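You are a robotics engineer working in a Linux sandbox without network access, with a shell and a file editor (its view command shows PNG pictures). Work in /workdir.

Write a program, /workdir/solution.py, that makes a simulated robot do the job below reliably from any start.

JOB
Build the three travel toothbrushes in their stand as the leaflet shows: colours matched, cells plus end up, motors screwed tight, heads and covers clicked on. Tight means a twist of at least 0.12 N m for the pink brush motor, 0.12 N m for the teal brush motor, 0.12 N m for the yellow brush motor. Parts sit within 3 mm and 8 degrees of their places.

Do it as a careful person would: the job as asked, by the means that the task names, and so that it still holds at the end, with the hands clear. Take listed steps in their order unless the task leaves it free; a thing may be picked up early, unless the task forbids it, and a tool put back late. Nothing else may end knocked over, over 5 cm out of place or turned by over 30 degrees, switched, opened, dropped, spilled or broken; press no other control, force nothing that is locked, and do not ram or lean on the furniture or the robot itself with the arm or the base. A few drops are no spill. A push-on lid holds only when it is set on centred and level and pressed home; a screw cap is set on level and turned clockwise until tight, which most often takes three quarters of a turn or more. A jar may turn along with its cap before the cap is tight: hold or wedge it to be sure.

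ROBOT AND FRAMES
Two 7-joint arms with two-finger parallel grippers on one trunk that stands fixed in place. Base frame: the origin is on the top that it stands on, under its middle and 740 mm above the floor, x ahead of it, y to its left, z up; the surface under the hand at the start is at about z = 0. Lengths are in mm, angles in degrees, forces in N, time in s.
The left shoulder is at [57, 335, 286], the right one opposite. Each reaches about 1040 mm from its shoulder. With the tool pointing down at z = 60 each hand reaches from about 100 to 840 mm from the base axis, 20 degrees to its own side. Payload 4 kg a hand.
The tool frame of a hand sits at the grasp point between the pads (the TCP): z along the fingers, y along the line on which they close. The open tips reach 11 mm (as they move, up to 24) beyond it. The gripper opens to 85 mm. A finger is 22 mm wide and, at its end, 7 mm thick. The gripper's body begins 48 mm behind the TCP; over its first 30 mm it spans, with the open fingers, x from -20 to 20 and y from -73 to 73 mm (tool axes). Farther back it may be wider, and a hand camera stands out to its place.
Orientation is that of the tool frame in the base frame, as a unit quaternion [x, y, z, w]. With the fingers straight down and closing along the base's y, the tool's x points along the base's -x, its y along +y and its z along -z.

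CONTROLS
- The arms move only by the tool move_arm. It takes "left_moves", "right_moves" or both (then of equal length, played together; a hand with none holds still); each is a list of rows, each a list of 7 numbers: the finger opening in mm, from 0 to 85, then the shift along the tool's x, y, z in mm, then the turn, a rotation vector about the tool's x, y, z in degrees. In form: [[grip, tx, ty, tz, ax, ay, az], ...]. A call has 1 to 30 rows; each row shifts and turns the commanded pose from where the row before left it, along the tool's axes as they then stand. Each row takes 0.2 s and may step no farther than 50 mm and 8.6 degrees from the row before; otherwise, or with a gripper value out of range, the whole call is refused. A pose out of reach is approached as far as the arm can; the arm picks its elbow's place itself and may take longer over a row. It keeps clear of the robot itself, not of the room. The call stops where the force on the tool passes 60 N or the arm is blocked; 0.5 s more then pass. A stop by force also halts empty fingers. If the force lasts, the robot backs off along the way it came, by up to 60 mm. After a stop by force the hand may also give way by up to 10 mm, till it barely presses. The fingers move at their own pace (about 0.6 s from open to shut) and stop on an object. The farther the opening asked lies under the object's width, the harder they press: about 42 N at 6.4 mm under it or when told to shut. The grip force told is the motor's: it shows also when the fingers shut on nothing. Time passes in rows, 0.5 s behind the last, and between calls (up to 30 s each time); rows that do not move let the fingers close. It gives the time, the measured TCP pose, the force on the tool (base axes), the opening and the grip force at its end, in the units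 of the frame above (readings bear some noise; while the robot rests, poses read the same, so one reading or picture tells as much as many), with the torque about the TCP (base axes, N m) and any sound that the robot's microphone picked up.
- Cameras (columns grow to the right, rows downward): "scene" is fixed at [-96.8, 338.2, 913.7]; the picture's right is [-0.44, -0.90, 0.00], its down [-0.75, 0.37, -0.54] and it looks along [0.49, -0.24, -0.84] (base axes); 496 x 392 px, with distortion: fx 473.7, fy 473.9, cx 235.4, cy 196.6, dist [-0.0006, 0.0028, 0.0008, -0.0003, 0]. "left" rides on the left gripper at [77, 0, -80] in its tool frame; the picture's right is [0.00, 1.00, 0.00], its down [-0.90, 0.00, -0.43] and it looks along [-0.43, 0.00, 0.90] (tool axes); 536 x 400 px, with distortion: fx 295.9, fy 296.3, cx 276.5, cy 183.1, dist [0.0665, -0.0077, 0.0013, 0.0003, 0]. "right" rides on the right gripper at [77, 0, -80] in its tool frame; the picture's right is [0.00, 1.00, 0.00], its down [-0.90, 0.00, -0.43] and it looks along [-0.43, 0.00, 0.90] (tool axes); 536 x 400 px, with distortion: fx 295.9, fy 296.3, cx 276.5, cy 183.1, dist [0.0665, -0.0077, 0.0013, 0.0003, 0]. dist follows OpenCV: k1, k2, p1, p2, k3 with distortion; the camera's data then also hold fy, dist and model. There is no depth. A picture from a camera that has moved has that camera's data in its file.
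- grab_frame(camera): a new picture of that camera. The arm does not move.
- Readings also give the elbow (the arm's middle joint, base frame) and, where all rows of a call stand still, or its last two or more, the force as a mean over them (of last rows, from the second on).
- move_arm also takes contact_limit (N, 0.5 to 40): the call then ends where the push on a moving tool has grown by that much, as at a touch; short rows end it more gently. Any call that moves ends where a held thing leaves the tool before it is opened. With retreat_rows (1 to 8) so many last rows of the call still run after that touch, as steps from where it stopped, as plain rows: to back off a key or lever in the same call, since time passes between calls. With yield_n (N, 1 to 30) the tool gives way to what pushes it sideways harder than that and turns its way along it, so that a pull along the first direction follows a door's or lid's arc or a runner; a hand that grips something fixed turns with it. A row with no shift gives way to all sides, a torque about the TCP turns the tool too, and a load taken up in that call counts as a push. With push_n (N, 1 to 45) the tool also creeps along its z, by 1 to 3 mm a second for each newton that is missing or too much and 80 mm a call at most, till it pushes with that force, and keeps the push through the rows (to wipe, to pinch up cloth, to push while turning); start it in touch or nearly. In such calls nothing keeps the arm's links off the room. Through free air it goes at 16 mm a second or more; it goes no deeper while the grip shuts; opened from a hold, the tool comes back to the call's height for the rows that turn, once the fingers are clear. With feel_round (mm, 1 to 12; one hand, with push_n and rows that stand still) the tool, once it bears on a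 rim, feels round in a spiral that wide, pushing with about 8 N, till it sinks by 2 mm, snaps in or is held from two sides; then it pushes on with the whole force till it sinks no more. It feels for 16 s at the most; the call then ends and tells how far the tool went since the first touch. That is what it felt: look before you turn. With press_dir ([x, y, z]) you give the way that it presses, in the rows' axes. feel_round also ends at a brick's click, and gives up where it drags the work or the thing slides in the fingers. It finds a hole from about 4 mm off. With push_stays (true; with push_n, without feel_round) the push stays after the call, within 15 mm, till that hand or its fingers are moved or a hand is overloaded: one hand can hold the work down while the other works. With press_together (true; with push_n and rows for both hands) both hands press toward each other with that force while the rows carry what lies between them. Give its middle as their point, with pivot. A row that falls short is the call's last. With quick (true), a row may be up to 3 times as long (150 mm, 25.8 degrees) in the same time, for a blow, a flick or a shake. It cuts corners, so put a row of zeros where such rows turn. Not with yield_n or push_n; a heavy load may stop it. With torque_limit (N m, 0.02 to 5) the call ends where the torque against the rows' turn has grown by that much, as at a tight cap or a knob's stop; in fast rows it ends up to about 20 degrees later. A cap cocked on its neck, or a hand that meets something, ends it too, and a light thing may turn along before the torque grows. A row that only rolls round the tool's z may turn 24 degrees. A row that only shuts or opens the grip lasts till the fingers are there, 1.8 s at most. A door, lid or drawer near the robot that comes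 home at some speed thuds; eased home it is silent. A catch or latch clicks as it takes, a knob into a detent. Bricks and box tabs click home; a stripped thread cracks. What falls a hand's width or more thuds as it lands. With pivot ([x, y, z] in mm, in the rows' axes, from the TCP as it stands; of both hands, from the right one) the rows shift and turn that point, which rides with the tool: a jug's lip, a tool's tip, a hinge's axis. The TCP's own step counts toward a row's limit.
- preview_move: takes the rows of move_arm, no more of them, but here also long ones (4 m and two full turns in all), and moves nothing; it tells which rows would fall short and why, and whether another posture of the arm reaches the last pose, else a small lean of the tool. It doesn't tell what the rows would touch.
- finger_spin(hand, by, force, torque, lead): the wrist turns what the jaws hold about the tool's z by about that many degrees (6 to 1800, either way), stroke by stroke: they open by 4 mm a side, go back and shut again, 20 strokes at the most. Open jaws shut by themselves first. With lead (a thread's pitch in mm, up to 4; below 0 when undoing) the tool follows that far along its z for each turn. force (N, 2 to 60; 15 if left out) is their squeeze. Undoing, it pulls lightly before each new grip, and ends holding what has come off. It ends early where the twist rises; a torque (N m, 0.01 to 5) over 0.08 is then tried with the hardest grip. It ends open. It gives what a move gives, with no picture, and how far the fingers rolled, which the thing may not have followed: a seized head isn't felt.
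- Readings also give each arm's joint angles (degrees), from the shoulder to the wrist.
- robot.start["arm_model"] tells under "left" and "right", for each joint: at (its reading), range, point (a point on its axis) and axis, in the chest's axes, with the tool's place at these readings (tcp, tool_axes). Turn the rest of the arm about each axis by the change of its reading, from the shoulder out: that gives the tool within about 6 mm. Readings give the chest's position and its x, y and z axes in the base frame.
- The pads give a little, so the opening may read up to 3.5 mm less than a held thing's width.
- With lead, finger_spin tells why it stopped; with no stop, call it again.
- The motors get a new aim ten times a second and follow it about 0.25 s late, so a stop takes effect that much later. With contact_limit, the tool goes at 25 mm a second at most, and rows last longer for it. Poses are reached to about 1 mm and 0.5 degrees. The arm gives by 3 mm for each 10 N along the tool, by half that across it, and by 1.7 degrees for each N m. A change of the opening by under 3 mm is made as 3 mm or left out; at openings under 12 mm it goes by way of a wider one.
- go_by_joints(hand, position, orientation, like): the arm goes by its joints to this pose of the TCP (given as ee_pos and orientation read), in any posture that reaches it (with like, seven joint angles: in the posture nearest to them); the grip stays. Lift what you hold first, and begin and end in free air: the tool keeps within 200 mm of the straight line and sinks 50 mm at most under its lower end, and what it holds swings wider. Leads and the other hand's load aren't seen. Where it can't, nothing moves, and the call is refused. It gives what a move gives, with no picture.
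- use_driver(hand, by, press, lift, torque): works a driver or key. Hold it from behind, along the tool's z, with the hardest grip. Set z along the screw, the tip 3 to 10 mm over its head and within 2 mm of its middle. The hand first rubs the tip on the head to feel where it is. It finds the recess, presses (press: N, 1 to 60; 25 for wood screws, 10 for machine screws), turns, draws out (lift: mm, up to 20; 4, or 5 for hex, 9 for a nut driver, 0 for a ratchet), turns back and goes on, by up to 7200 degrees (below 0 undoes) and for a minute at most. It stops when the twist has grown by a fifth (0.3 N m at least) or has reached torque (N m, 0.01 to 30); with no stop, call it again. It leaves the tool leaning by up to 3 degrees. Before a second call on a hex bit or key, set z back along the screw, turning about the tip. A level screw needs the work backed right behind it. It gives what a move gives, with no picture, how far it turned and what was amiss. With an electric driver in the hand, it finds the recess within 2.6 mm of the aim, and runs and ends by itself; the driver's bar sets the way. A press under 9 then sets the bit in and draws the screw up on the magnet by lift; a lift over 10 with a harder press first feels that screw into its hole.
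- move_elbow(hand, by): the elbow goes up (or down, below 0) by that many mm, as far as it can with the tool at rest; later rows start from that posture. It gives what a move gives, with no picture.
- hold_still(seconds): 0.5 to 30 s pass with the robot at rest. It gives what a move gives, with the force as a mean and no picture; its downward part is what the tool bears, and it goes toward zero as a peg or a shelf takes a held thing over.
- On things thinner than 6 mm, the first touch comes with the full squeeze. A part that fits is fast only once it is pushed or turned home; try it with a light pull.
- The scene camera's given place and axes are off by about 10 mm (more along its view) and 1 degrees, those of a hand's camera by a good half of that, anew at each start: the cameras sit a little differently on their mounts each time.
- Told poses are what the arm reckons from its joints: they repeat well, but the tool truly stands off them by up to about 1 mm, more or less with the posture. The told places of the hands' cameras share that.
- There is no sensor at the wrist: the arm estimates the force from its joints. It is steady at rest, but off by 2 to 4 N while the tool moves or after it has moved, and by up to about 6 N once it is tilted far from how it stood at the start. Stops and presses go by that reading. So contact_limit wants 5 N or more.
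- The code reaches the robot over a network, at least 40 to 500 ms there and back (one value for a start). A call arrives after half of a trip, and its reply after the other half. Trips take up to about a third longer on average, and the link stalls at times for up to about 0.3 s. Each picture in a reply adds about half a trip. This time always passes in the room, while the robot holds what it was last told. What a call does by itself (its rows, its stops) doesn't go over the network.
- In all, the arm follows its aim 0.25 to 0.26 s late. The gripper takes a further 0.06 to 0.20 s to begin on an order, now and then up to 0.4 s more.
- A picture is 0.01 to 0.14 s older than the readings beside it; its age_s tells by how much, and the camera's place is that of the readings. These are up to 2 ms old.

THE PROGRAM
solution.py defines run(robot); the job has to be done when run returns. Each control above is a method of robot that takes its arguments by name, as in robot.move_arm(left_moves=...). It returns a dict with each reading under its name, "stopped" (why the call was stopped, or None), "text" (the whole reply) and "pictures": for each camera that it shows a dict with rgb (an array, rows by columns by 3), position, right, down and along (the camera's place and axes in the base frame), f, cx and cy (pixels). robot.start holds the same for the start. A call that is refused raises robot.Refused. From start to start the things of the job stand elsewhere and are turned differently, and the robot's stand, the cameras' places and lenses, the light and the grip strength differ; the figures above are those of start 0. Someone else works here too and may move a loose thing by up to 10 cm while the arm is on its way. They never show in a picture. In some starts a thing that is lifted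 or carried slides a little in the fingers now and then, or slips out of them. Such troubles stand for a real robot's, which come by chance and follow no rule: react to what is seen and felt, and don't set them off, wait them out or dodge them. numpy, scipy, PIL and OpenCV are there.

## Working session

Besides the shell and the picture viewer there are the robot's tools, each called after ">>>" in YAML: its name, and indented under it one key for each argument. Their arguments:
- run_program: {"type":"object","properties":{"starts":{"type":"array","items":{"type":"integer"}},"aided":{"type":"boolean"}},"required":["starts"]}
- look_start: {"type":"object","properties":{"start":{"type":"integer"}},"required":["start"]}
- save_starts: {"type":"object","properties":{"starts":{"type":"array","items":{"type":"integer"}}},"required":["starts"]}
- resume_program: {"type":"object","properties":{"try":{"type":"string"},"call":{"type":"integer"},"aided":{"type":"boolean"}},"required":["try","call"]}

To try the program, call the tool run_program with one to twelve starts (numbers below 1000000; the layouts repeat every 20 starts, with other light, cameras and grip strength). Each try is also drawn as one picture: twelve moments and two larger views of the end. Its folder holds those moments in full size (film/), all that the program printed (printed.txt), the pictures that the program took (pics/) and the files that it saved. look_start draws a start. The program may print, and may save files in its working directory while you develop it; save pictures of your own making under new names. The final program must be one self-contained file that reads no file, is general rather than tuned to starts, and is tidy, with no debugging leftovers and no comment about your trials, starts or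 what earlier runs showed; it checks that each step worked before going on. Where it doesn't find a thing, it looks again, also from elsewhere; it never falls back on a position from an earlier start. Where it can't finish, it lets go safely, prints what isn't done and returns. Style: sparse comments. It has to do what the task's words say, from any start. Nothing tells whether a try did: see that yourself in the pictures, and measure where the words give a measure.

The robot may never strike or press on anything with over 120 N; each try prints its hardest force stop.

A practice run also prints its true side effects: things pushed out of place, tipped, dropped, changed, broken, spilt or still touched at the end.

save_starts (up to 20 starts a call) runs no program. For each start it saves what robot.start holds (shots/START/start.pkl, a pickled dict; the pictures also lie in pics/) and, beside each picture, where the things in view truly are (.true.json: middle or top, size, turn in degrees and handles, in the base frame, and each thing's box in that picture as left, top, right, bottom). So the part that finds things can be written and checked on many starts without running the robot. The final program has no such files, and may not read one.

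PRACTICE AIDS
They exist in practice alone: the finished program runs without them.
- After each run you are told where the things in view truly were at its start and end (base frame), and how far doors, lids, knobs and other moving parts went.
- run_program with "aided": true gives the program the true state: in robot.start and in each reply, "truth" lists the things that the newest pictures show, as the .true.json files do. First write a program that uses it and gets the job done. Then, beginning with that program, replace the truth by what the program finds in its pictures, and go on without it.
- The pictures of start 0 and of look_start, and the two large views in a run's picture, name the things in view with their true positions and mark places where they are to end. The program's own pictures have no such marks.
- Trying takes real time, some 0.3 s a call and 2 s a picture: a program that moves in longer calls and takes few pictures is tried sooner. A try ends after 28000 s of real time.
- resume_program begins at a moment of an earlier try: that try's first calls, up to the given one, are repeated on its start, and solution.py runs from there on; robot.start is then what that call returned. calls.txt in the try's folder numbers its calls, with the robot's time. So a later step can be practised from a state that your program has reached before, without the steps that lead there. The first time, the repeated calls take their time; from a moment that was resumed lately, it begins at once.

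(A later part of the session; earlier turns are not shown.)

```bash
cd /workdir && cat src/d_kin.py src/e_body.py && cat dev/build.sh dev/hooks.py dev/off.py dev/load.py dev/ed.py dev/lg.sh
```

```text
# ---------------------------------------------------------------- the arms' geometry

def spin(axis, degrees):
    """Rotation matrices about one axis for an array of angles."""
    a = np.radians(degrees)[..., None, None]
    k = np.cross(np.eye(3), axis)
    return np.eye(3) + np.sin(a) * k + (1 - np.cos(a)) * (k @ k)


def zyz(R, flip):
    """Euler angles about z, y, z; flip (1 or -1) is the sign of the middle one."""
    b = flip * np.arccos(np.clip(R[..., 2, 2], -1, 1))
    a = np.arctan2(flip * R[..., 1, 2], flip * R[..., 0, 2])
    c = np.arctan2(flip * R[..., 2, 1], -flip * R[..., 2, 0])
    return np.degrees(np.stack([a, b, c], -1))


class Chain:
    """Forward and inverse kinematics of one arm, for many postures at once."""

    def __init__(self, start, side):
        model = start["arm_model"][side]
        chest, origin = np.array(start["chest axes"]).T, np.array(start["chest position"])
        self.low, self.high = np.array(model["range"], float).T
        self.axes = unit(np.array(model["axis"]) @ chest.T)
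        self.points = np.array(model["point"]) @ chest.T + origin
        u, _, vt = np.linalg.svd(chest @ np.array(model["tool_axes"]).T)
        self.tcp, self.tool = chest @ model["tcp"] + origin, u @ vt
        points, axes, tcp, tool = self.forward(-np.array([model["at"]]))
        self.points, self.axes, self.tcp, self.tool = points[0], axes[0], tcp[0], tool[0]
        self.signs = np.sign([a[1 if k % 2 else 2] for k, a in enumerate(self.axes)])
        self.shoulder = at(self.points[0], self.points[1, 2])
        self.upper, self.fore = np.diff(self.points[1:6:2, 2])
        self.hand = self.tcp[2] - self.points[5, 2]

    def forward(self, q):
        """Points on the joints' axes, the axes, and the tool's pose."""
        R, shift = np.tile(np.eye(3), (len(q), 1, 1)), np.zeros((len(q), 3))
        points, axes = [], []
        for k in range(7):
            points.append(R @ self.points[k] + shift)
            axes.append(R @ self.axes[k])
            R = R @ spin(self.axes[k], q[:, k])
            shift = points[k] - R @ self.points[k]
        return np.stack(points, 1), np.stack(axes, 1), R @ self.tcp + shift, R @ self.tool

    def follow(self, q, p, R, rounds=3):
        """The nearest postures that bring the tool to these poses, and whether they do."""
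        for k in range(rounds + 1):
            points, axes, tcp, tool = self.forward(q)
            miss = np.concatenate([p - tcp, 300 * Rotation.from_matrix(R @ tool.transpose(0, 2, 1)).as_rotvec()], 1)
            if k == rounds:
                return q, norm(miss) < 1.0
            J = np.concatenate([np.cross(axes, tcp[:, None] - points), 300 * axes], 2)
            step = J @ np.linalg.solve(J.transpose(0, 2, 1) @ J + 25 * np.eye(6), miss[..., None])
            q = q + np.degrees(step[..., 0])

    def postures(self, p, R, swivels):
        """Postures for the poses, with the elbow swung from its highest by each swivel; and their poses' numbers."""
        wrist = p - self.hand * R[:, :, 2] - self.shoulder
        reach = norm(wrist)
        fold = (reach ** 2 - self.upper ** 2 - self.fore ** 2) / (2 * self.upper * self.fore)
        pose, swivel = [g.ravel() for g in np.meshgrid(np.nonzero((fold > -0.85) & (fold < 0.985))[0], swivels)]
        if not len(pose):
            return np.zeros((0, 7)), pose
        wrist, reach, bend = wrist[pose], reach[pose, None], np.degrees(np.arccos(fold[pose]))
        line = wrist / reach
        top = unit(UP - line * line[:, 2:])
        a = np.radians(swivel)[:, None]
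        out = np.cos(a) * top + np.sin(a) * np.cross(line, top)
        run = (reach ** 2 + self.upper ** 2 - self.fore ** 2) / (2 * reach)
        z = unit(run * line + np.sqrt(self.upper ** 2 - run ** 2) * out)
        y = self.signs[3] * unit(np.cross(z, line))
        upper = np.stack([np.cross(y, z), y, z], -1)
        fore = upper @ spin(self.axes[3], bend)
        rest = fore.transpose(0, 2, 1) @ R[pose] @ self.tool.T
        q = np.vstack([np.column_stack([zyz(upper, s), bend * self.signs[3], zyz(rest, w)])
                       for s, w in itertools.product((1, -1), repeat=2)]) * self.signs
        pose = np.tile(pose, 4)
        near = self.slack(q) > -4
        if not near.any():
            return q[near], pose[near]
        q, good = self.follow(q[near], p[pose[near]], R[pose[near]])
        good &= self.slack(q) > 0
        return q[good], pose[near][good]

    def slack(self, q):
        return np.minimum(q - self.low, self.high - q).min(-1)


# ---------------------------------------------------------------- the robot's body

CAMERA = np.array([77.0, 0.0, -80.0])
LINK = 50.0
PARKED = np.array([8.0, -5.0, 0.0, 60.0, 0.0, 105.0, 90.0])
MARGINS = np.array([0.0, 1.0, 3.0, 3.0, 4.0, 4.0, 5.0, 5.0, 5.0])


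def tip_reach(width):
    """How far the fingertips stand beyond the TCP."""
    return np.sqrt(57.0 ** 2 - (width / 2 - 5.5) ** 2) - 32.8


def hand_boxes(width):
    """The half of the hand on the tool's +y side, as boxes: low and high x, y and z."""
    tip, y = tip_reach(width), width / 2
    return np.array([
        [(-11, 11), (y, y + 8), (tip - 20, tip)],
        [(-12, 12), (y, y + 15), (tip - 38, tip - 20)],
        [(-14, 14), (y + 3, y + 32), (tip - 60, tip - 38)],
        [(-20, 20), (y + 6, max(66, y + 32)), (-52, tip - 60)],
        [(-20, 20), (0, 73), (-105, -48)],
        [(-40, 40), (0, 45), (-160, -78)],
        [(60, 102), (0, 15), (-112, -72)],
        [(30, 90), (0, 8), (-145, -100)],
        [(0, 90), (0, 46), (-170, -140)],
    ], float)


def finger_corners(width):
    corners = np.array([lattice(*box) for box in hand_boxes(width)[:3]])
    return np.concatenate([corners, corners * [1, -1, 1]])


def mast():
    """The post between the arms."""
    foot = [circle(np.zeros(3), UP, z, 39, 24)[0] for z in (12, 30)]
    plate = lattice(np.linspace(-101, 57, 18), np.linspace(-22, 22, 6), [94])
    return np.vstack([balls(foot, 12.0), balls([0, 0, 55], 42.0), balls(plate, 10.0),
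                      rod((-8, 0, 100), (-200, 0, 900), 22.0)])


def link_points(chain, q):
    """Points along the middle of the upper arm, the forearm and the wrist."""
    points, _, tcp, tool = chain.forward(q)
    joints = [np.broadcast_to(chain.shoulder, tcp.shape), points[:, 3], points[:, 5], tcp - 170 * tool[:, :, 2]]
    return np.concatenate([np.linspace(a, b, n + 1, axis=1)[:, 1:] for a, b, n in zip(joints, joints[1:], (9, 7, 3))], 1)


def hand_gaps(p, R, width, load, spheres, walls, most=40.0):
    """For poses of a hand with its load: the gap to spheres and walls, and its lowest point's height."""
    boxes = hand_boxes(width)
    middles, halves, radii = boxes.mean(2), np.diff(boxes)[..., 0] / 2, MARGINS
    if load is not None:
        held = load.spheres()[::2]
        held[:, 1] = abs(held[:, 1])
        middles, halves = np.vstack([middles, held[:, :3]]), np.vstack([halves, 0 * held[:, :3]])
        radii = np.r_[radii, held[:, 3]]

    def farthest(direction):
        d = direction @ R
        d[:, 1] = abs(d[:, 1])
        return p @ direction + (d @ middles.T + abs(d) @ halves.T + radii).max(1)

    gap = np.min([np.full(len(p), most)] + [offset - farthest(normal) for normal, offset in walls], 0)
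    i, j = np.nonzero(cdist(p - 55 * R[:, :, 2], spheres[:, :3]) - spheres[:, 3] < 150 + most)
    local = np.einsum("nk,nkl->nl", spheres[j, :3] - p[i], R[i]).astype(np.float32)
    local[:, 1] = abs(local[:, 1])
    pairs = np.full(len(i), np.inf, np.float32)
    for middle, half, radius in zip(np.float32(middles), np.float32(halves), np.float32(radii)):
        out = np.maximum(abs(local - middle) - half, 0)
        pairs = np.minimum(pairs, np.sqrt(np.einsum("nk,nk->n", out, out)) - radius)
    np.minimum.at(gap, i, pairs - spheres[j, 3])
    return gap, -farthest(-UP)
#!/bin/bash
# usage: build.sh "args of dev_run"
cd /workdir; (cat src/[a-z]*.py dev/hooks.py; echo "def run(robot): dev_run(robot, $1)") > solution.py; python3 -m py_compile solution.py


import pickle, time, traceback, os, sys
def r1(v, k=1): return np.round(np.asarray(v, float), k).tolist()
STATE = {}
LOG = open('log.txt', 'w')
def note(*a): print(f"[{STATE.get('t', 0):.0f}|{time.process_time():.0f}|{STATE['spy'].n if 'spy' in STATE else 0}]", *a, file=LOG, flush=True)
_print = print
def print(*a, **k):
    if 'file' not in k: note('!!', *a)
    _print(*a, **k)
class Spy:
    def __init__(s, robot): s.r = robot; s.start = robot.start; s.Refused = robot.Refused; s.n = 0; s.pics = []; STATE['spy'] = s; s.last = robot.start; s.truth = None; s.out = open('shots.pks', 'wb'); s.moves = open('moves.pks', 'wb')
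    def __getattr__(s, name):
        def call(**kw):
            try: o = getattr(s.r, name)(**kw)
            except s.Refused as e: note('REFUSED', name, str(e)[:150]); raise
            s.n += 1
            if name == 'grab_frame':
                job = STATE.get('job'); arm = [a for a in job.arms if a.side == kw['camera']][0]; f = sys._getframe(2); stack = []
                while f and len(stack) < 4: stack.append(f.f_code.co_name); f = f.f_back
                p = dict(o['pictures'][kw['camera']], side=kw['camera'], truth=o.get('truth'), n=s.n, mount=arm.mount, stack=stack, step=STATE.get('step'),
                         load=arm.load and (arm.load.kind, arm.load.colour, arm.load.base.copy(), arm.load.axis.copy()),
                         brushes=[(b.colour, b.base.copy(), b.axis.copy(), dict(b.heights)) for b in job.room.brushes],
                         loose=[(b.kind, b.colour, b.base.copy(), b.axis.copy()) for b in job.room.loose],
                         read={k: v for k, v in s.last.items() if k not in ('text', 'truth', 'pictures', 'arm_model')})
                p['rgb'] = cv2.imencode('.png', p['rgb'])[1]; pickle.dump(p, s.out); s.out.flush(); s.truth = o.get('truth')
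            else:
                keep = lambda r: {k: v for k, v in r.items() if k.startswith(('left_', 'right_', 'stopped')) or k == 't'}
                pickle.dump((s.n, name, kw, keep(s.last), keep(o), STATE.get('step')), s.moves); s.moves.flush()
                s.last = o; STATE['t'] = o['t']
                extra = [x[:130] for x in o['text'].split('\n') if not x.startswith(('left_', 'right_', 'chest', 't:', 'left joints', 'right joints', 'stops so', 'hardest')) and 'as much as was asked' not in x and 'amount asked' not in x]
                if extra: note('call', name, extra)
            return o
        return call
def _truth(self, load, brush):
    T = STATE['spy'].truth
    if not T: return
    if load is not None:
        held = load.moved(self.arm.p, self.arm.R); c = held.base + held.shape.length / 2 * held.axis
        t = min((t for t in T if load.kind in t['name']), key=lambda t: norm(c - t['centre']), default=None)
        if t: note('   TRUE load off (tool)', r1((t['centre'] - c) @ self.arm.R), 'tilt', t['tilt'], 'vs', r1(angle(held.axis, UP)))
    ts = [t for t in T if norm((t['centre'] - brush.base)[:2]) < 20 and 'stand' not in t['name']]
    note('   TRUE', [(t['name'].split()[-1], r1((t['centre'] - brush.point(t['centre'][2]))[:2]), t['foot_top_z'][0], t['tilt'], t['yaw']) for t in ts])
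Job.truth = _truth
def _checkpoint(self):
    r = self.room; n = STATE['spy'].n + STATE.get('n0', 0)
    pickle.dump(dict(model=STATE['spy'].start['arm_model'], fixtures=r.fixtures, walls=r.walls, headroom=r.headroom, stand=(r.stand.middle, r.stand.yaw, r.stand.order),
                     boards=[(b.middle, bearing(b.R[:, 0])) for b in r.boards], loose=[(b.kind, b.colour, b.base, b.axis) for b in r.loose],
                     brushes=[(b.colour, b.base, b.axis, dict(b.heights)) for b in r.brushes], mounts=[a.mount for a in self.arms], arm=self.arms.index(self.arm), surveys=self.surveys),
                open(f'state_{n}.pkl', 'wb'))
    note('checkpoint', n)
Job.checkpoint = _checkpoint
def restore(robot, path):
    S = pickle.load(open(path, 'rb')); robot.start.setdefault('arm_model', S['model'])
    job = Job(robot); r = job.room
    r.fixtures, r.walls, r.headroom, r.stand = S['fixtures'], S['walls'], S['headroom'], Stand(*S['stand'])
    r.boards = [Board(*b) for b in S['boards']]; r.loose = [Part(*b) for b in S['loose']]
    for c, base, axis, h in S['brushes']:
        b = Brush(c, base); b.base, b.axis, b.heights = base, axis, h; r.brushes.append(b)
    for a, m in zip(job.arms, S['mounts']): a.mount = m
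    job.arm, job.surveys = job.arms[S['arm']], S['surveys']; STATE['n0'] = int(path.split('_')[-1][:-4])
    return job
def dev_run(robot, state=None, until=None):
    spy = Spy(robot)
    job = STATE['job'] = restore(spy, state) if state else Job(spy)
    try:
        if not state: job.prepare(); job.checkpoint()
        for kind in STEPS:
            if kind == until: break
            for brush in job.room.brushes:
                if kind not in brush.heights:
                    note('==', kind, brush.name); STATE['step'] = (kind, brush.colour)
                    job.build(kind, brush); job.checkpoint()
        print('DONE')
    except Exception: print(traceback.format_exc()[-700:])
    job.withdraw()
    import resource; note('memory', resource.getrusage(resource.RUSAGE_SELF).ru_maxrss // 1024)
exec(open('/workdir/dev/load.py').read())
src=open('/workdir/dev/hooks.py').read()
STATE={}
exec(src[src.index('def restore'):src.index('def dev_run')])
class Fake:
    class Refused(Exception): pass
    def __init__(s,st): s.start=st
def job_at(run,s,n,parked=True):
    st=dict(start(s)); job=restore(Fake(st),glob.glob(f'/workdir/runs/{run}_start{s}*/state_{n}.pkl')[0])
    for a in job.arms:
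        _,_,p,R=a.chain.forward(PARKED[None]); r=a.readings
        r[a.side+'_joint angles']=PARKED.copy(); r[a.side+'_ee_pos']=p[0]; r[a.side+'_orientation']=Rotation.from_matrix(R[0]).as_quat(); a.aim=p[0],R[0]
    return job
exec(open('/workdir/dev/common.py').read())
def note(*a): pass
def shots(run,s):
    out=[]
    with open(glob.glob(f'/workdir/runs/{run}_start{s}*/shots.pks')[0],'rb') as f:
        while True:
            try: p=pickle.load(f)
            except Exception: break
            out.append(p)
    return out
def view(p,mount=None,load=False):
    q=dict(p,rgb=cv2.imdecode(p['rgb'],1)); v=View(q,p['mount'] if mount is None else mount); s=v.side=p['side']; r=p['read']
    v.p=np.array(r[s+'_ee_pos']); v.Rt=Rotation.from_quat(r[s+'_orientation']).as_matrix(); v.width=r[s+'_grip_width']
    v.hulls=list(v.p+finger_corners(v.width)@v.Rt.T)
    return v.block(np.zeros((0,4)),v.hulls)
def bgr(p): return cv2.imdecode(p['rgb'],1)[:,:,::-1].copy()
def sub(f,a,b):
    f='/workdir/src/'+f; s=open(f).read(); assert s.count(a)==1,(f,s.count(a),a); open(f,'w').write(s.replace(a,b))
def between(f,a,b,new):
    f='/workdir/src/'+f; s=open(f).read(); assert s.count(a)==1,(f,a); i=s.index(a); j=s.index(b,i+len(a)) if b else len(s); open(f,'w').write(s[:i]+new+s[j:])
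#!/bin/bash
# lg.sh run start [grep -v pattern]
cut -c1-${W:-190} /workdir/runs/$1_start$2*/log.txt | grep -v -E "${3:-XXXX}"
```

```bash
cd /workdir && cat src/f_find.py
```

```text
# ---------------------------------------------------------------- finding the stand and the furniture

DECK = 24.0
PITCH = 70.0
COLLAR = (DECK - 0.1, 19.0, DECK, 19.0, "own")


class Stand:
    """Where the stand is: the middle of its top, its heading, and its sockets' colours along that."""

    def __init__(self, middle, yaw, order):
        self.middle, self.yaw, self.order = np.array(middle, float), yaw, order

    def socket(self, colour):
        return self.middle + (self.order.index(colour) - 1) * PITCH * heading(self.yaw)

    def under(self, points):
        return (abs((points - self.middle) @ turn(UP, self.yaw))[..., :2] < (108, 30)).all(-1)

    def spheres(self):
        local = lattice(np.linspace(-104, 104, 36), np.linspace(-26, 26, 9), [-4])
        return balls(self.middle + local @ turn(UP, self.yaw).T, 4.5)


def find_stand(views, near, span):
    """The best row of three coloured rings at the height of the stand's top, and its score."""
    axis = np.arange(-span, span + 1, 2.0)
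    grid = lattice(near[0] + axis, near[1] + axis, [DECK])
    r = norm(lattice(*[np.arange(-26, 27, 2)] * 2)).reshape(27, 27)
    ring, rim = (r > 14) & (r < 19), (r > 22) & (r < 26)
    maps = {c: cv2.filter2D(agreed(views, c, grid).reshape(len(axis), -1), -1, ring / ring.sum() - rim / rim.sum())
            for c in COLOURS}
    yaws = np.arange(0, 180, 1.5)
    best = (-1.0, None)
    for order in itertools.permutations(COLOURS):
        cells = np.argsort(-maps[order[1]].ravel())[:150]
        ij = np.stack(np.divmod(cells, len(axis)))[:, :, None]
        step = heading(yaws).T[:2, None] * PITCH / 2
        each = np.array([map_coordinates(maps[c], ij + k * step, order=1) for k, c in zip((-1, 0, 1), order)])
        score = (each.min(0) + each.mean(0)) / 2
        i, j = np.unravel_index(score.argmax(), score.shape)
        if score[i, j] > best[0]:
            best = (score[i, j], Stand(grid[cells[i]], yaws[j], order))
    return best


def calibrate(views, stand, mount):
    """How a hand's camera truly sits, from its views of the stand; also the stand and the misfit in pixels."""
    seen = []
    for view in views:
        score, here = find_stand([view.remount(mount)], stand.middle, 120)
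        for colour in stand.order:
            guess = (here if score > 0.3 and norm(here.middle - stand.middle) < 25 else stand).socket(colour)
            fit = Fit([view], SHAPES["socket"], colour, guess, UP, (4, 4, 0.04 * norm(view.eye - guess), 0, 0, 0), reach=5)
            if fit.match > 0.7 and fit.count > 100:
                seen += [(view, colour, points - fit.base, pixels, normals) for _, points, pixels, normals in fit.edges]
    if len({id(s[0]) for s in seen}) < 2:
        return mount, stand, np.inf

    def misfit(x):
        now = Stand(x[6:9], x[9], stand.order)
        gaps = [((view.remount(x[:6]).project(now.socket(colour) + offsets) - pixels) * normals).sum(1)
                for view, colour, offsets, pixels, normals in seen]
        return np.concatenate(gaps + [x[:3] / 0.8, x[3:6] / 5, [(x[8] - DECK) * 2]])

    x = np.r_[mount, stand.middle, stand.yaw]
    for scale in (2.0, 0.3):
        x = least_squares(misfit, x, loss="soft_l1", f_scale=scale).x
    return x[:6], Stand(x[6:9], x[9], stand.order), float(np.percentile(abs(misfit(x)), 85))


def matched_points(views):
    """Points in the room, from features that two views share."""
    sift, features, found = cv2.SIFT_create(contrastThreshold=0.02), [], [np.zeros((0, 3))]
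    for view in views:
        grey = np.uint8(255 * np.clip(view.hsv[2] / 1.1, 0, 1))
        keys, words = sift.detectAndCompute(grey, np.uint8(view.depth > 0))
        if len(keys) > 1:
            features.append((view.eye, view.rays([k.pt for k in keys]), unit(np.sqrt(words))))
    for (eye_a, rays_a, words_a), (eye_b, rays_b, words_b) in itertools.combinations(features, 2):
        base = eye_b - eye_a
        likeness = words_a @ words_b.T
        likeness[abs(unit(np.cross(base, rays_a)) @ rays_b.T) > 0.012] = 0
        first, second = np.argsort(-likeness, 1)[:, :2].T
        rows = np.arange(len(first))
        best, other = likeness[rows, first], likeness[rows, second]
        a, b = rays_a, rays_b[first]
        cos = (a * b).sum(1)
        far_a = (a @ base - cos * (b @ base)) / (1 - cos ** 2 + 1e-9)
        far_b = cos * far_a - b @ base
        good = (best > 0.9) & (1 - best < 0.6 * (1 - other)) & (cos < 0.985) & (np.minimum(far_a, far_b) > 100)
        found.append((eye_a + far_a[:, None] * a + eye_b + far_b[:, None] * b)[good] / 2)
    return np.vstack(found)


def find_leaflet(views):
    """The corners of the leaflet on its easel (foot, foot, top, top), or None."""
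    points = matched_points(views)
    points = points[(points[:, 2] > 45) & (points[:, 2] < 380) & (norm(points[:, :2]) > 150)]
    if len(points) < 60:
        return None
    a, b, c = points[np.random.default_rng(0).integers(len(points), size=(3, 600))]
    normals = unit(np.cross(b - a, c - a))
    on = (abs(points @ normals.T - (a * normals).sum(1)) < 6) & (norm(normals[:, :2]) > 0.6)
    on = on[:, on.sum(0).argmax()]
    if on.sum() < max(60, 0.3 * len(points)):
        return None
    for _ in range(3):
        middle = points[on].mean(0)
        normal = np.linalg.svd(points[on] - middle, full_matrices=False)[2][2]
        on = abs((points - middle) @ normal) < 7
    along, rise = across(normal)
    ends = np.percentile((points[on] - middle) @ along, (0.5, 99.5)) + (-25, 25)
    heights = np.array([0, np.percentile(points[on, 2], 99.5) + 22])
    return np.array([middle + s * along + (z - middle[2]) / rise[2] * rise for z in heights for s in ends])


def slab(corners, radius):
    """Spheres that fill a four-cornered sheet."""
    a, b, c, _ = corners
    st = lattice(*[np.linspace(0, 1, int(norm(e - a) / radius) + 2) for e in (b, c)])
    return balls(a + st @ [b - a, c - a], radius)


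def ground_map(views, names, z, share, step):
    """The table's grid, and how much of these colours it has at a height."""
    xs, ys = np.arange(-250, 1050, step), np.arange(-750, 750, step)
    grid = lattice(xs, ys, [z]).reshape(len(xs), len(ys), 3)
    return grid, agreed(views, names, grid, share)


def opened(mask, size):
    disc = cv2.getStructuringElement(cv2.MORPH_ELLIPSE, (size, size))
    return cv2.morphologyEx(np.uint8(mask), cv2.MORPH_OPEN, disc)


def find_clutter(views):
    """Spheres over whatever big dark or green things stand on the table."""
    grid, low = ground_map(views, "black green", 15, 0.5, 10)
    solid = opened((low > 0.5) & (ground_map(views, "black green", 45, 0.5, 10)[1] > 0.5), 6)
    feet = grid[::2, ::2][cv2.dilate(solid, np.ones((2, 2)))[::2, ::2] > 0]
    return balls(np.concatenate([feet + z * UP for z in (5, 35, 65)]), 22.0)


class Board:
    """A wooden tray with two rows of three pegs."""
    top = 8.0

    def __init__(self, middle, yaw):
        self.middle, self.R = at(middle, 0), turn(UP, yaw)
        self.pegs = self.middle + lattice([-58, 0, 58], [-26, 26], [0]) @ self.R.T

    def under(self, points):
        return (abs((points - self.middle) @ self.R)[..., :2] < (84, 49)).all(-1)

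    def spheres(self):
        top = lattice(np.linspace(-80, 80, 24), np.linspace(-45, 45, 14), [4])
        return balls(self.middle + top @ self.R.T, 4.5)


def find_boards(views):
    grid, wood = ground_map(views, "wood", 8, 0.8, 2)
    count, labels = cv2.connectedComponents(opened(cv2.blur(wood, (5, 5)) > 0.45, 17))
    boards = []
    for k in range(1, count):
        middle, (a, b), yaw = cv2.minAreaRect(np.float32(grid[labels == k][:, :2]))
        if 130 < max(a, b) < 200 and 70 < min(a, b) < 125:
            boards.append(Board(middle, yaw + 90 * (a < b)))
    return boards


# ---------------------------------------------------------------- finding the parts

class Part:
    """A part of a brush: the middle of its lower end and its axis, as last seen."""

    def __init__(self, kind, colour, base, axis, score=0.0):
        self.kind, self.colour, self.shape = kind, colour, SHAPES[kind]
        self.base, self.axis, self.score = base, axis, score
        self.name = f"{colour} {kind}" if colour else kind

    @property
    def middle(self):
        return self.base + self.shape.middle * self.axis

    @property
    def lying(self):
        return abs(self.axis[2]) < 0.7

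    def spheres(self):
        if self.kind == "ring":
            return balls(circle(self.base, self.axis, 2, 11, 16)[0], 3.0)
        out = [np.zeros((0, 4))]
        for h0, r0, h1, r1, _ in self.shape.cones:
            r = max(r0, r1)
            ends = np.clip([h0, h1], 0.6 * r, self.shape.length - 0.6 * r)
            out.append(rod(*(self.base + h * self.axis for h in ends), r))
        return np.vstack(out)

    def moved(self, p, R):
        return Part(self.kind, self.colour, p + R @ self.base, R @ self.axis)

    def overlaps(self, other):
        a, b = self.spheres(), other.spheres()
        return (norm(a[:, None, :3] - b[:, :3]) < 0.6 * (a[:, 3:] + b[:, 3])).any()

    def fitted(self, views, slack, reach, either_way=False):
        """The part as these views show it, scored; either_way also tries it end for end."""
        found = []
        for way in (1, -1)[:1 + either_way]:
            tilt = slack / 4
            fit = Fit(views, self.shape, self.colour, self.middle - way * self.shape.middle * self.axis,
                      way * self.axis, (slack, slack, slack / 4, tilt, tilt, 2 * slack), reach=reach)
            part = Part(self.kind, self.colour, fit.base, fit.axis)
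            part.match, part.like = fit.match, likeness(views, self.shape, self.colour, fit.base, fit.axis)
            part.score = (part.match + part.like) / 2 - 0.08 * (part.axis[2] < -0.7)
            found.append(part)
        return max(found, key=lambda p: p.score)


class Brush(Part):
    """What stands in one socket so far: its axis, and how high the lower end of each part sits."""

    def __init__(self, colour, socket):
        self.kind, self.colour, self.name = "brush", colour, f"{colour} brush"
        self.base, self.axis, self.heights = at(socket, 0), UP, {}

    shape = property(lambda self: Shape(self.cones(self.heights)))
    top = property(lambda self: self.point(max(self.shape.length, DECK)))

    def point(self, height):
        return self.base + height * self.axis

    def cones(self, heights):
        return [(max(z + h0, DECK), r0, z + h1, r1, cue) for kind, z in heights.items()
                for h0, r0, h1, r1, cue in SHAPES[kind].cones if kind != "cell" or z + h1 > 63]

    def measure(self, views, doubt=None):
        """Takes the brush's place and lean from these views; a part in doubt may or may not be on it."""
        maybe = self.cones({doubt: HOLDS[doubt].seat} if doubt else {})
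        sure = {kind: z for kind, z in self.heights.items() if kind != doubt}
        shape = Shape([], [(DECK,) + rim[1:] for rim in SHAPES["socket"].rims])
        if sure or doubt:
            bore = [(sure["handle"] + 58, 7.7, "dark", 1)] if sure and "motor" not in sure else []
            shape = Shape([COLLAR] + self.cones(sure), bore, [c[:4] + (None,) for c in maybe if c[4] != "clear"])
        lean = 1.2 * bool(sure)
        fit = Fit(views, shape, self.colour, self.base, unit(self.axis + UP), (4, 4, 0.5, lean, lean, 0),
                  reach=10, pivot=max(DECK, 1.6 * shape.middle))
        note('   measure', self.name, r1(fit.base + self.top[2] * fit.axis), r1(np.degrees(fit.axis[:2])), round(fit.match, 2), fit.count)  # dev
        self.fit = fit  # dev
        if fit.match < 0.45 or fit.count < 30 or angle(fit.axis, UP) > 5:
            return False
        self.base, self.axis = fit.base - fit.base[2] * fit.axis, fit.axis
        return True

    def gauge(self, views, kind):
        """How high these views show a part to sit, or None if it isn't there."""
        z = HOLDS[kind].seat
        if kind == "cell":
            levels = np.arange(67, 110, 2.0)
            green = levels[agreed(views, "green", self.point(levels[:, None])) > 0.6]
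            spots = circle(self.base, self.axis, 58, 3, 12)[0]
            shine = [view.read(view.hsv[2] * (1 - view.hsv[1]), view.project(spots)).mean() for view in views]
            note('   cell', r1(shine, 2), len(green))  # dev
            self.fit = shine, len(green)  # dev
            return green.max() - 48 if len(green) > 2 else z if np.mean(shine) > 0.2 else None
        rest = {other: height for other, height in self.heights.items() if other != kind}
        shape = Shape(self.cones({kind: z}), others=[COLLAR] + self.cones(rest))
        fit = Fit(views, shape, self.colour, self.base, self.axis, (1.5, 1.5, 4, 1.2, 1.2, 0), pivot=z)
        note('   gauge', kind, round(z + fit.moved[2], 1), round(fit.match, 2), fit.count)  # dev
        self.fit = fit  # dev
        return z + fit.moved[2] if fit.match > (0.7 if kind == "ring" else 0.5) and fit.moved[2] > -4.5 else None


def probes(shape, colour):
    """Points from a part's middle that must show a colour (to some degree), and points that must not."""
    if shape is SHAPES["ring"]:
        def around(r):
            return circle(np.zeros(3), UP, 0, r, 12)[0]
        return [("dark", 0.7, around(12))], ("dark", np.vstack([around(5), around(18)]))
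    inside, names = [], set()
    for h0, _, h1, _, cue in shape.cones:
        if cue and h1 - h0 > 5:
            name = colour if cue in ("own", "clear") else cue
            names.add(name)
            heights = np.arange(h0 + 3, h1 - 1, 5) - shape.middle
            inside.append((name, 0.4 if cue == "clear" else 0.8, lattice([0], [0], heights)))
    beside = [circle(np.zeros(3), UP, h * shape.middle, shape.radius + 6, 4)[0] for h in (-0.6, 0, 0.6)]
    ends = np.tile(lattice([0], [0], [-shape.middle - 8, shape.middle + 8]), (3, 1))
    return inside, (" ".join(names), np.vstack(beside + [ends]))


def propose(views, kind, colour, seeds, count):
    """The likeliest poses of a part that stands or lies on these points."""
    shape = SHAPES[kind]
    axes = [UP] if kind == "ring" else [UP, -UP] + list(heading(np.arange(0, 360, 15.0)))
    frames = np.array([np.vstack([across(a), a]) for a in axes])
    rest = [shape.middle] if kind == "ring" else [shape.middle, shape.length - shape.middle] + [shape.radius] * 24
    inside, (names, outside) = probes(shape, colour)
    likely = []
    for chunk in np.array_split(seeds, len(seeds) // 600 + 1):
        middles = chunk[:, None] + np.outer(rest, UP)
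        score = np.concatenate([np.minimum(agreed(views, name, middles[:, :, None] + points @ frames) / full, 1)
                                for name, full, points in inside], 2).mean(2)
        i, j = np.nonzero(score > 0.45)
        if len(i):
            spill = agreed(views, names, middles[i, j, None] + outside @ frames[j]).mean(1)
            likely.append((middles[i, j], j, score[i, j] - spill))
    if not likely:
        return []
    middles, j, score = map(np.concatenate, zip(*likely))
    out = []
    while len(out) < count and score.max() > 0.35:
        k = score.argmax()
        out.append(Part(kind, colour, middles[k] - shape.middle * axes[j[k]], axes[j[k]], score[k]))
        score[(norm(middles - middles[k]) < 18) & ((j < 2) == (j[k] < 2))] = 0
    return out


def find_parts(views, wanted, room, near, span, known=()):
    """The parts of a list of (kind, colour) that these views show within a square of the table.

    Parts that are known from before are preferred where they still fit.
    """
    axis = np.arange(-span, span + 1, 3.0)
    grid = lattice(near[0] + axis, near[1] + axis, [0])
    grid[:, 2] = room.floor(grid)
    seeds, guesses = {}, list(known)
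    for kind, colour in set(wanted):
        name = colour or kind
        if name not in seeds and kind == "ring":
            ring = np.uint8(abs(norm(lattice(*[np.arange(-15, 16, 3)] * 2)) - 12) < 1.6).reshape(11, 11)
            levels = [grid, (grid + 9 * UP) * np.where(grid[:, 2:] == 8, 1, [1, 1, -9])]
            marks = [cv2.filter2D(agreed(views, "dark", g + 2 * UP).reshape(len(axis), -1), -1, ring / ring.sum())
                     for g in levels]
            seeds[name] = np.vstack([g[(m.ravel() > 0.15) & (g[:, 2] >= 0)] for g, m in zip(levels, marks)])
        elif name not in seeds:
            seeds[name] = grid[agreed(views, colour or "dark green", grid + 6 * UP) > 0.2]
        if len(seeds[name]):
            guesses += propose(views, kind, colour, seeds[name], 3 + 2 * wanted.count((kind, colour)))
    candidates = []
    for guess in guesses:
        close = sorted((v for v in views if v.sees(guess.middle, v.project(guess.middle))),
                       key=lambda v: norm(v.eye - guess.middle))[:6]
        if close and all(norm((guess.middle - brush.base)[:2]) > 24 for brush in room.brushes):
            reach = np.clip(1700 / norm(close[len(close) // 2].eye - guess.middle), 4, 9)
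            part = guess.fitted(close, 4, reach, either_way=guess.kind != "ring")
            candidates.append((part.score + 0.1 * (guess in known), part))
    left, found = list(wanted), []
    for _, part in sorted(candidates, key=lambda entry: -entry[0]):
        if part.score > 0.4 and (part.kind, part.colour) in left and not any(map(part.overlaps, found)):
            left.remove((part.kind, part.colour))
            found.append(part)
    room.candidates = [c[1] for c in candidates]  # dev
    return found
```

```bash
cd /workdir && cat src/g_arm.py src/h_job.py
```

```text
# ---------------------------------------------------------------- the room and the arms in it

class Room:
    """All that is known to stand around the robot. Until it has been looked at, a low ceiling of things is assumed."""

    def __init__(self):
        self.fixtures = mast()
        self.walls = []
        self.headroom = 310.0
        self.stand = None
        self.boards, self.loose, self.brushes, self.arms = [], [], [], []

    def floor(self, points):
        z = np.zeros(len(points))
        for board in self.boards:
            z[board.under(points)] = Board.top
        z[self.stand.under(points)] = DECK
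        return z

    def put_stand(self, stand):
        self.stand = stand
        for brush in self.brushes:
            brush.base, brush.axis = at(stand.socket(brush.colour), 0), UP

    def tall(self, arm, skip=()):
        """Spheres round what may stand in the way of an arm or its view: all but the stand and the boards."""
        return np.vstack([self.fixtures] + [other.spheres() for other in self.arms if other is not arm]
                         + [part.spheres() for part in self.loose + self.brushes if part not in skip])

    def spheres(self, arm, skip=()):
        pegs = [rod(at(peg, 8), at(peg, 15), 10.5) for board in self.boards for peg in board.pegs
                if all(norm((peg - part.base)[:2]) > 12 for part in skip)]
        flat = [thing.spheres() for thing in self.boards + [self.stand] if thing]
        return np.vstack([self.tall(arm, skip), arm.column] + pegs + flat)


class Arm:
    """One arm: its readings, the pose that it was last told, and ways to move it safely."""

    def __init__(self, robot, side, room, readings):
        self.robot, self.side, self.room, self.readings = robot, side, room, readings
        self.chain = Chain(robot.start, side)
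        self.column = rod(at(self.chain.shoulder, 0), self.chain.shoulder, LINK)
        self.mount = np.zeros(6)
        self.load, self.sighted = None, None
        self.snapped = False
        self.grip = min(85.0, self.width)
        self.aim = self.p, self.R

    p = property(lambda self: np.array(self.readings[self.side + "_ee_pos"]))
    R = property(lambda self: Rotation.from_quat(self.readings[self.side + "_orientation"]).as_matrix())
    q = property(lambda self: np.array(self.readings[self.side + "_joint angles"]))
    width = property(lambda self: self.readings[self.side + "_grip_width"])
    force = property(lambda self: np.array(self.readings[self.side + "_contact_force"]))
    moment = property(lambda self: np.array(self.readings[self.side + "_moment"]))

    def spheres(self):
        hand = self.p + np.array([(0, 0, 0), (0, 30, -60), (0, -30, -60), (50, 0, -90), (45, 0, -140)]) @ self.R.T
        return np.vstack([self.column, balls(link_points(self.chain, self.q[None]), LINK), balls(hand, 58.0)])

    def note(self, reply, may_stop=False):
        self.readings.update(reply)
        self.snapped |= "snap" in reply["text"]
        short = "out of reach" in reply["text"]
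        if reply["stopped"] or short:
            self.aim = self.p, self.R
        if self.load is not None and "left the tool" in reply["text"]:
            self.load = None
            raise Trouble("the part slipped out of the fingers")
        if reply["stopped"] and not may_stop:
            raise Trouble(f"the {self.side} arm was stopped: {reply['stopped']}")
        if short:
            raise Trouble(f"the {self.side} arm fell short")
        return bool(reply["stopped"])

    # ---- short moves

    def play(self, steps, **limits):
        """Runs steps (shift, turn) in the tool's axes; tells whether one of the limits ended them."""
        for k in range(0, len(steps), 30):
            rows = [[float(self.grip)] + [float(v) for v in step] for step in steps[k:k + 30]]
            reply = self.robot.move_arm(**{self.side + "_moves": rows}, **limits)
            for row in rows:
                p, R = self.aim
                self.aim = p + R @ row[1:4], R @ Rotation.from_rotvec(row[4:], degrees=True).as_matrix()
            if self.note(reply, may_stop=bool(limits)):
                return True
        return False

    def slide(self, p, R=None, step=25.0, rest=2, **limits):
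        p0, R0 = self.aim
        swing = Rotation.from_matrix(R0.T @ (R0 if R is None else R)).as_rotvec(degrees=True)
        n = int(max(norm(p - p0) / step, norm(swing) / 7)) + 1
        steps = [np.r_[(p - p0) @ R0 @ turn(swing, norm(swing) * k / n), swing] / n for k in range(n)]
        return self.play(steps + [np.zeros(6)] * rest, **limits)

    def jaws(self, width):
        if width != self.grip:
            self.grip = width
            self.play([np.zeros(6)] * 2)

    def pose_for(self, point, axis):
        """The pose next to the aim in which the load's lower end is at a point, along an axis."""
        R = self.aim[1]
        now = R @ self.load.axis
        R = turn(np.cross(now, axis), angle(now, axis)) @ R
        return point - R @ self.load.base, R

    def settle(self, point, tip=np.zeros(3)):
        """Takes out what is left between a point of the tool and its place."""
        for _ in range(3):
            miss = point - self.p - self.R @ tip
            if norm(miss) > 6:
                raise Trouble(f"the {self.side} hand doesn't get to its place")
            if norm(miss[:2]) < 0.3 and abs(miss[2]) < 0.8:
                break
            self.slide(self.aim[0] + 0.85 * miss, rest=1)

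    def feel(self, p, step=5.0, limit=7):
        """Goes straight to a point; tells whether something held it up. A short push tells a touch from noise."""
        while self.slide(p, step=step, rest=1, contact_limit=limit):
            here, left = self.p, p - self.aim[0]
            if norm(left) < 1.5:
                break
            push = min(3.0, norm(left))
            self.slide(self.aim[0] + push * unit(left), step=2)
            note('   felt', r1(here), r1(self.p - here), r1(self.force))  # dev
            if (self.p - here) @ unit(left) < 0.6 * push:
                return True
        return False

    def ease(self):
        """Takes the push off what the hand bears on."""
        self.slide(at(self.aim[0], self.p[2] + 0.5), step=3, rest=1)

    def rise(self):
        """Straight up, until the hand and its load are above the things near it."""
        heights = np.arange(0, 250, 10.0)
        p, R = self.aim
        gap, low = self.hand_gaps(p + np.outer(heights, UP), np.tile(R, (len(heights), 1, 1)))
        free = np.minimum(gap, low - self.room.headroom)
        if free[0] < 6:
            self.slide(p + heights[np.minimum(free, 12).argmax()] * UP, step=18, rest=0)

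    # ---- clearances and postures

    def hand_gaps(self, p, R, width=None, skip=(), most=40.0):
        """With a width, the gaps of the bare hand opened that far; else of the hand as it is."""
        return hand_gaps(p, R, width or self.width, None if width else self.load,
                         self.room.spheres(self, skip), self.room.walls, most)

    def link_gaps(self, q):
        points = link_points(self.chain, q)
        spheres = self.room.tall(self)
        spheres = spheres[spheres[:, 2] + spheres[:, 3] > points[..., 2].min() - LINK - 40]
        gaps = [(cdist(points[:, k], spheres[:, :3]) - spheres[:, 3]).min(1) - 8 for k in range(points.shape[1])]
        gaps += [offset - (points @ normal).max(1) for normal, offset in self.room.walls]
        return np.min(gaps + [points[..., 2].min(1) - 30], 0) - LINK

    def shifted(self, q, shift):
        """The postures that these become when the tool goes straight by a shift, and whether it can."""
        _, _, p, R = self.chain.forward(q)
        for share in np.linspace(0, 1, int(np.max(norm(shift)) / 50) + 2)[1:]:
            q, good = self.chain.follow(q, p + share * shift, R, rounds=2)
        return q, good & (self.chain.slack(q) > 3) & (q[:, 5] > 8)

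    def options(self, p, R, cost, near, hover=0.0, least=0.0, pull=0.006, **hand):
        """Safe postures for these poses, best first, as (cost, posture, pose's number).

        The postures are those at hover above the poses, from where the hand can come straight down.
        """
        hover = np.broadcast_to(hover, len(p))
        gap, live = np.full(len(p), 14.0), np.arange(len(p))
        for share in (0, 0.15, 0.35, 0.65, 1) if hover.any() else (0,):
            here, low = self.hand_gaps(p[live] + np.outer(share * hover[live], UP), R[live], most=14.0, **hand)
            gap[live] = np.minimum(gap[live], here)
            live = live[(gap[live] > 0) & (low > least)]
            if not len(live):
                return []
        q, k = self.chain.postures(p[live], R[live], np.arange(-75, 76, 15.0))
        good = (self.chain.slack(q) > 5) & (q[:, 5] > 12)
        q, k = q[good], live[k[good]]
        if not len(q):
            return []
        tight = np.minimum(q - self.chain.low, self.chain.high - q)
        cost = (cost[k] + 3 * (1 - gap[k] / 14) ** 2 + pull * norm(q - near) + (ramp(tight, 20, 0) ** 2).sum(1)
                + ramp(q[:, 5], 35, 10) + ramp(q[:, 1], 5, -25) + (q[:, 2] / 90) ** 2)
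        found = []
        for chunk in np.array_split(np.argsort(cost), len(q) // 250 + 1):
            above, good = self.shifted(q[chunk], np.outer(hover[k[chunk]], UP))
            links = np.minimum(self.link_gaps(q[chunk]), self.link_gaps(above))
            total = cost[chunk] + 2 * ramp(links, 45, 0) ** 2
            found += [(total[n], above[n], k[chunk[n]]) for n in np.nonzero(good & (links > 0))[0]]
            if len(found) > 200:
                break
        return sorted(found, key=lambda option: option[0])

    # ---- long moves

    def route(self, goal):
        """Postures to go by, straight in the joints, that keep the arm and its load clear."""
        def gaps(q):
            gap, low = self.hand_gaps(*self.chain.forward(q)[2:], most=30.0)
            return np.min([gap, low - self.room.headroom, self.link_gaps(q) + 15], 0)

        start, legs = self.q, {}
        need = min(4.0, *gaps(np.array([start, goal]))) - 1.5

        def cost(stops):
            total = 0.0
            for a, b in zip(stops, stops[1:]):
                key = a.tobytes() + b.tobytes()
                if key not in legs:
                    gap = gaps(np.linspace(a, b, int(norm(b - a) / 2.5) + 2))
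                    legs[key] = np.inf if gap.min() < need else 15 + norm(b - a) + 25 * (ramp(gap, 30, 0) ** 2).sum()
                total += legs[key]
                if total == np.inf:
                    break
            return total

        def raised(q):
            above, good = self.shifted(np.tile(q, (3, 1)), np.outer([50, 130, 260], UP))
            return [[]] + [[a] for a in above[good]]

        ways = [[start, goal]]
        if cost(ways[0]) > 45 + norm(goal - start):
            ends = list(itertools.product(raised(start), raised(goal)))
            ways = [[start] + a + b + [goal] for a, b in ends]
            rng = np.random.default_rng(0)
            while min(map(cost, ways)) == np.inf and len(ways) < 150:
                a, b = ends[rng.integers(len(ends))]
                via = (start + goal) / 2 + rng.uniform() * (PARKED - (start + goal) / 2) * [1, 1, 1, 1, 1, 1, 0]
                ways.append([start] + a + [np.clip(via + rng.normal(0, 12, 7), self.chain.low + 8, self.chain.high - 8)] + b + [goal])
        best = min(ways, key=cost)
        if cost(best) == np.inf:
            raise Trouble(f"the {self.side} arm finds no clear way")
        return best[1:]

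    def leg(self, q, splits=3):
        _, _, path, tools = self.chain.forward(np.linspace(self.q, q, 16))
        stray = norm(path - np.linspace(path[0], path[-1], 16)).max()
        if not splits or (stray < 140 and path[:, 2].min() > min(path[0, 2], path[-1, 2]) - 30):
            try:
                reply = self.robot.go_by_joints(hand=self.side, position=path[-1].tolist(), like=q.tolist(),
                                                orientation=Rotation.from_matrix(tools[-1]).as_quat().tolist())
                self.aim = path[-1], tools[-1]
                self.note(reply)
                return
            except self.robot.Refused as refusal:
                if not splits:
                    raise Trouble(f"the {self.side} arm can't go there: {refusal}")
        self.leg((self.q + q) / 2, splits - 1)
        self.leg(q, splits - 1)

    def travel(self, goal):
        if abs(self.q - goal).max() > 0.5:
            self.rise()
            for q in self.route(goal):
                self.leg(q)

    def park(self):
        if abs(self.q - PARKED).max() > 12:
            self.travel(PARKED)

    # ---- looking

    def look(self, skip=(), at_load=False, pic=None):
        """A picture, with what hides the parts in skip (or the load) marked in it."""
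        view = View(pic or self.robot.grab_frame(camera=self.side)["pictures"][self.side], self.mount)
        view.arm = self
        view.hulls = list(self.p + finger_corners(self.width) @ self.R.T)
        if self.load is not None and not at_load:
            held = self.load.moved(self.p, self.R)
            view.hulls += [np.vstack([circle(held.base, held.axis, h, max(r0, r1) + 1, 12)[0] for h in (h0, h1)])
                           for h0, r0, h1, r1, _ in held.shape.cones]
        if at_load:
            return view
        view.robot = np.vstack([self.column] + [arm.spheres() for arm in self.room.arms if arm is not self])
        return view.block(self.room.tall(self, skip), view.hulls)

    def sight_load(self, view):
        held = self.load.moved(self.p, self.R)
        return Fit([view], held.shape, held.colour, held.base, held.axis, (3, 0.3, 3, 0.3, 5, 0.3), frame=self.R)

    def check_load(self):
        """Looks whether the load still sits in the fingers as it was taken."""
        fit, before = self.sight_load(self.look(at_load=True)), self.sighted
        slid = fit.moved - before.moved
        sight = unit(self.load.middle - CAMERA)
        note('   load', r1(slid), 'across', r1(norm(np.cross(slid[:3], sight))), 'match', round(before.match, 2), round(fit.match, 2), fit.count, 'width', self.width)  # dev
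        if norm(np.cross(slid[:3], sight)) > 3 or norm(slid[:3]) > 9 or abs(slid[4]) > 8 or fit.match < 0.4 * before.match:
            middle = self.load.middle + slid[:3]
            self.load.axis = turn((0, 1, 0), slid[4]) @ self.load.axis
            self.load.base = middle - self.load.shape.middle * self.load.axis
            raise Trouble(f"the {self.load.name} has slid in the fingers")

    def viewpoints(self, target, skip, near, ranges=(175, 240), slant=28.0, size=16.0):
        """Safe postures from which a point is in clear view, best first, with the line of sight of each."""
        rays = unit([(-0.25, 0, 1), (-0.25, 0.42, 1), (-0.25, -0.42, 1)])
        if self.load is not None:
            held = self.load.spheres()
            clear = (norm(np.cross(held[:, None, :3] - CAMERA, rays)) - held[:, 3:]).min(0)
            rays = rays[clear >= min(size, clear.max()) - 1]
        else:
            rays = rays[:1]
        frames = np.array([hand_frame(yaw, lean) for yaw in range(0, 360, 15) for lean in (-15, 0, 15, 30, 45)])
        f, r, d = lattice(range(len(frames)), range(len(rays)), ranges).astype(int).T
        R = frames[f]
        sight = np.einsum("nkl,nl->nk", R, rays[r])
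        eye = target - d[:, None] * sight
        tall = self.room.tall(self, skip)
        tall = tall[norm(tall[:, :3] - target) < max(ranges) + 60]
        offset = tall[:, :3] - target
        along = np.clip(-sight @ offset.T, 0, d[:, None])
        miss = np.sqrt(np.maximum((offset ** 2).sum(1) + along * (along + 2 * sight @ offset.T), 0)) - tall[:, 3]
        cost = (4 * ramp(miss.min(1, initial=99), size, -4) + ((np.degrees(np.arccos(-sight[:, 2])) - slant) / 22) ** 2
                + (d - ranges[0]) / 90)
        found = self.options(eye - R @ CAMERA, R, cost, near, least=self.room.headroom + 8)
        return [(c, q, sight[k]) for c, q, k in found]

    def inspect(self, target, skip, near=None, **how):
        """Two pictures of a point from different sides, the last from close to the posture near."""
        found = self.viewpoints(target, skip, self.q if near is None else near, **how)
        if not found:
            raise Trouble(f"the {self.side} hand gets no view of the place")
        _, q, sight = found[0]
        other = min(found, key=lambda o: o[0] + 0.004 * norm(o[1] - q) + 5 * ramp(angle(o[2], sight), 42, 10))[1]
        views = []
        for goal in (q, other) if near is None else (other, q):
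            self.travel(goal)
            self.play([np.zeros(6)])
            views.append(self.look(skip))
        return views


# ---------------------------------------------------------------- getting to know the table

# Places and headings from which the left hand surveys the table; the right hand takes their mirror images.
LOOKOUTS = ((580, 130, 0), (580, 190, -90), (430, 130, 180), (200, 200, 180), (230, 220, -90), (330, 250, 90),
            (300, 150, 0))
STEPS = ("handle", "cell", "ring", "motor", "head", "cover")


def part_for(kind, brush):
    return kind, None if kind in ("cell", "ring") else brush.colour


class Scout:
    def __init__(self, robot):
        self.room, readings = Room(), dict(robot.start)
        self.arms = self.room.arms = [Arm(robot, side, self.room, readings) for side in ("left", "right")]
        self.surveys = 0
        self.mishaps = (Trouble, robot.Refused, ValueError)
        body = np.vstack([arm.spheres() for arm in self.arms])
        for normal, least in (((0, 1, 0), 400), ((0, -1, 0), 400), ((1, 0, 0), 720)):
            self.room.walls.append((np.array(normal, float), max(least, (body[:, :3] @ normal + body[:, 3]).max())))

    def use(self, arm):
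        for other in self.arms:
            if other is not arm:
                other.park()
        self.arm = arm
        return arm

    def survey(self):
        """Pictures of the whole table from both hands; each survey looks from other places."""
        rng, views = np.random.default_rng(self.surveys), []
        for arm in sorted(self.arms, key=lambda a: a is not self.arm):
            self.use(arm).jaws(85)
            sign = np.sign(arm.chain.shoulder[1])
            left = list(np.array(LOOKOUTS) + bool(self.surveys) * rng.uniform(-1, 1, (len(LOOKOUTS), 3)) * (70, 70, 35))
            while left:
                poses = [(n, (x, sign * y, 400 + up), hand_frame(sign * yaw + off, lean), abs(off) / 20 + up / 60 + abs(lean) / 15)
                         for n, (x, y, yaw) in enumerate(left) for off in (-20, 0, 20) for up in (0, 50) for lean in (0, 15)]
                numbers, p, R, cost = map(np.array, zip(*poses))
                found = arm.options(p, R, cost, arm.q, least=self.room.headroom, pull=0.02)
                if not found:
                    break
                left.pop(numbers[found[0][2]])
                arm.travel(found[0][1])
                arm.play([np.zeros(6)] * 2)
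                views.append(arm.look())
        self.surveys += 1
        return views

    def mask(self, views, *spheres):
        for view in views:
            view.remount(view.arm.mount).block(np.vstack((view.robot,) + spheres), view.hulls, margin=8)

    def furnish(self, views):
        """Finds the stand, the leaflet, the wall behind it and the clutter; tells whether it could."""
        room = self.room
        self.mask(views, mast())
        score, room.stand = max((find_stand([view], (380, 0), 380) for view in views),
                                key=lambda found: found[0], default=(0, None))
        if score < 0.25:
            return False
        for arm in self.arms:
            arm.mount = calibrate([v for v in views if v.arm is arm], room.stand, arm.mount)[0]
        self.mask(views, mast())
        leaflet = find_leaflet(views)
        note('furnish', round(score, 2), leaflet is not None and r1(leaflet, 0))  # dev
        if leaflet is None:
            return False
        face = unit(np.cross(leaflet[1] - leaflet[0], leaflet[2] - leaflet[0]))
        sheet = slab(leaflet - 9 * face * np.sign(face[2]), 12.0)
        self.mask(views, mast(), sheet)
        room.fixtures = np.vstack([mast(), sheet, find_clutter(views)])
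        back = heading(90.0 * round(bearing(leaflet[2] - leaflet[0]) / 90))
        room.walls = [(back, max((leaflet @ back).max() + 30, 400))]
        return True

    def calibrate(self, arm, views):
        """Looks at the stand from all round to learn how the hand's camera sits; gives these views."""
        room, taken, close = self.room, [], []
        self.use(arm)
        for ranges, slant in (((170, 220), 12), ((250,), 45)) * 3:
            found = arm.viewpoints(room.stand.middle, (), arm.q, ranges, slant, size=40)
            if found:
                frames = arm.chain.forward(np.array([q for _, q, _ in found]))[3]
                alike = sum(np.maximum(frames[:, :, 1] @ y, 0) ** 2 for y in taken + [np.zeros(3)])
                k = np.argmin([c for c, _, _ in found] + 4 * alike)
                taken.append(frames[k, :, 1])
                arm.travel(found[k][1])
                arm.play([np.zeros(6)] * 2)
                close.append(arm.look())
        mount, stand, misfit = calibrate([v for v in views if v.arm is arm] + close, room.stand, arm.mount)
        note(arm.side, 'mount', r1(mount, 2), r1(stand.middle, 2), r1(stand.yaw), round(misfit, 2))  # dev
        arm.mount, room.stand = mount, stand
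        return close

    def missing(self):
        """The parts that are neither on a brush nor in a hand."""
        wanted = [part_for(kind, brush) for brush in self.room.brushes for kind in STEPS if kind not in brush.heights]
        for arm in self.arms:
            if arm.load is not None:
                wanted.remove((arm.load.kind, arm.load.colour))
        return wanted

    def search(self, views):
        """Finds the boards and the loose parts in a survey's pictures."""
        room = self.room
        self.mask(views, room.fixtures, *(brush.spheres() for brush in room.brushes))
        boards = find_boards(views)
        room.boards = boards + [old for old in room.boards if all(norm(old.middle - new.middle) > 130 for new in boards)]
        wanted = self.missing()
        found = find_parts(views, wanted, room, (400, 0), 600, known=room.loose)
        for part in found:
            wanted.remove((part.kind, part.colour))
        room.loose = found + [p for p in room.loose if (p.kind, p.colour) in wanted and not any(map(p.overlaps, found))]
        note('search: boards', len(room.boards), 'missing', wanted, 'weak', [(p.name, round(p.score, 2)) for p in found if p.score < 0.6])  # dev

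    def look_again(self):
        views = self.survey()
        self.mask(views, self.room.fixtures)
        score, stand = find_stand(views, self.room.stand.middle, 240)
        if score > 0.2 and norm(stand.middle - self.room.stand.middle) + abs(stand.yaw - self.room.stand.yaw) > 5:
            self.room.put_stand(stand)
        self.search(views)

    def prepare(self):
        room = self.room
        for arm in self.arms:
            arm.slide(at(arm.p, 400), rest=0)
        views = []
        while not self.furnish(views):
            if self.surveys > 2:
                raise Trouble("the stand or the leaflet isn't to be seen")
            views += self.survey()
        room.headroom = 100.0
        for arm in self.arms[::-1]:
            views += self.calibrate(arm, views)
        room.brushes = [Brush(room.stand.order[k], room.stand.socket(room.stand.order[k])) for k in (1, 0, 2)]
        self.search(views)
        room.headroom = 82.0
```

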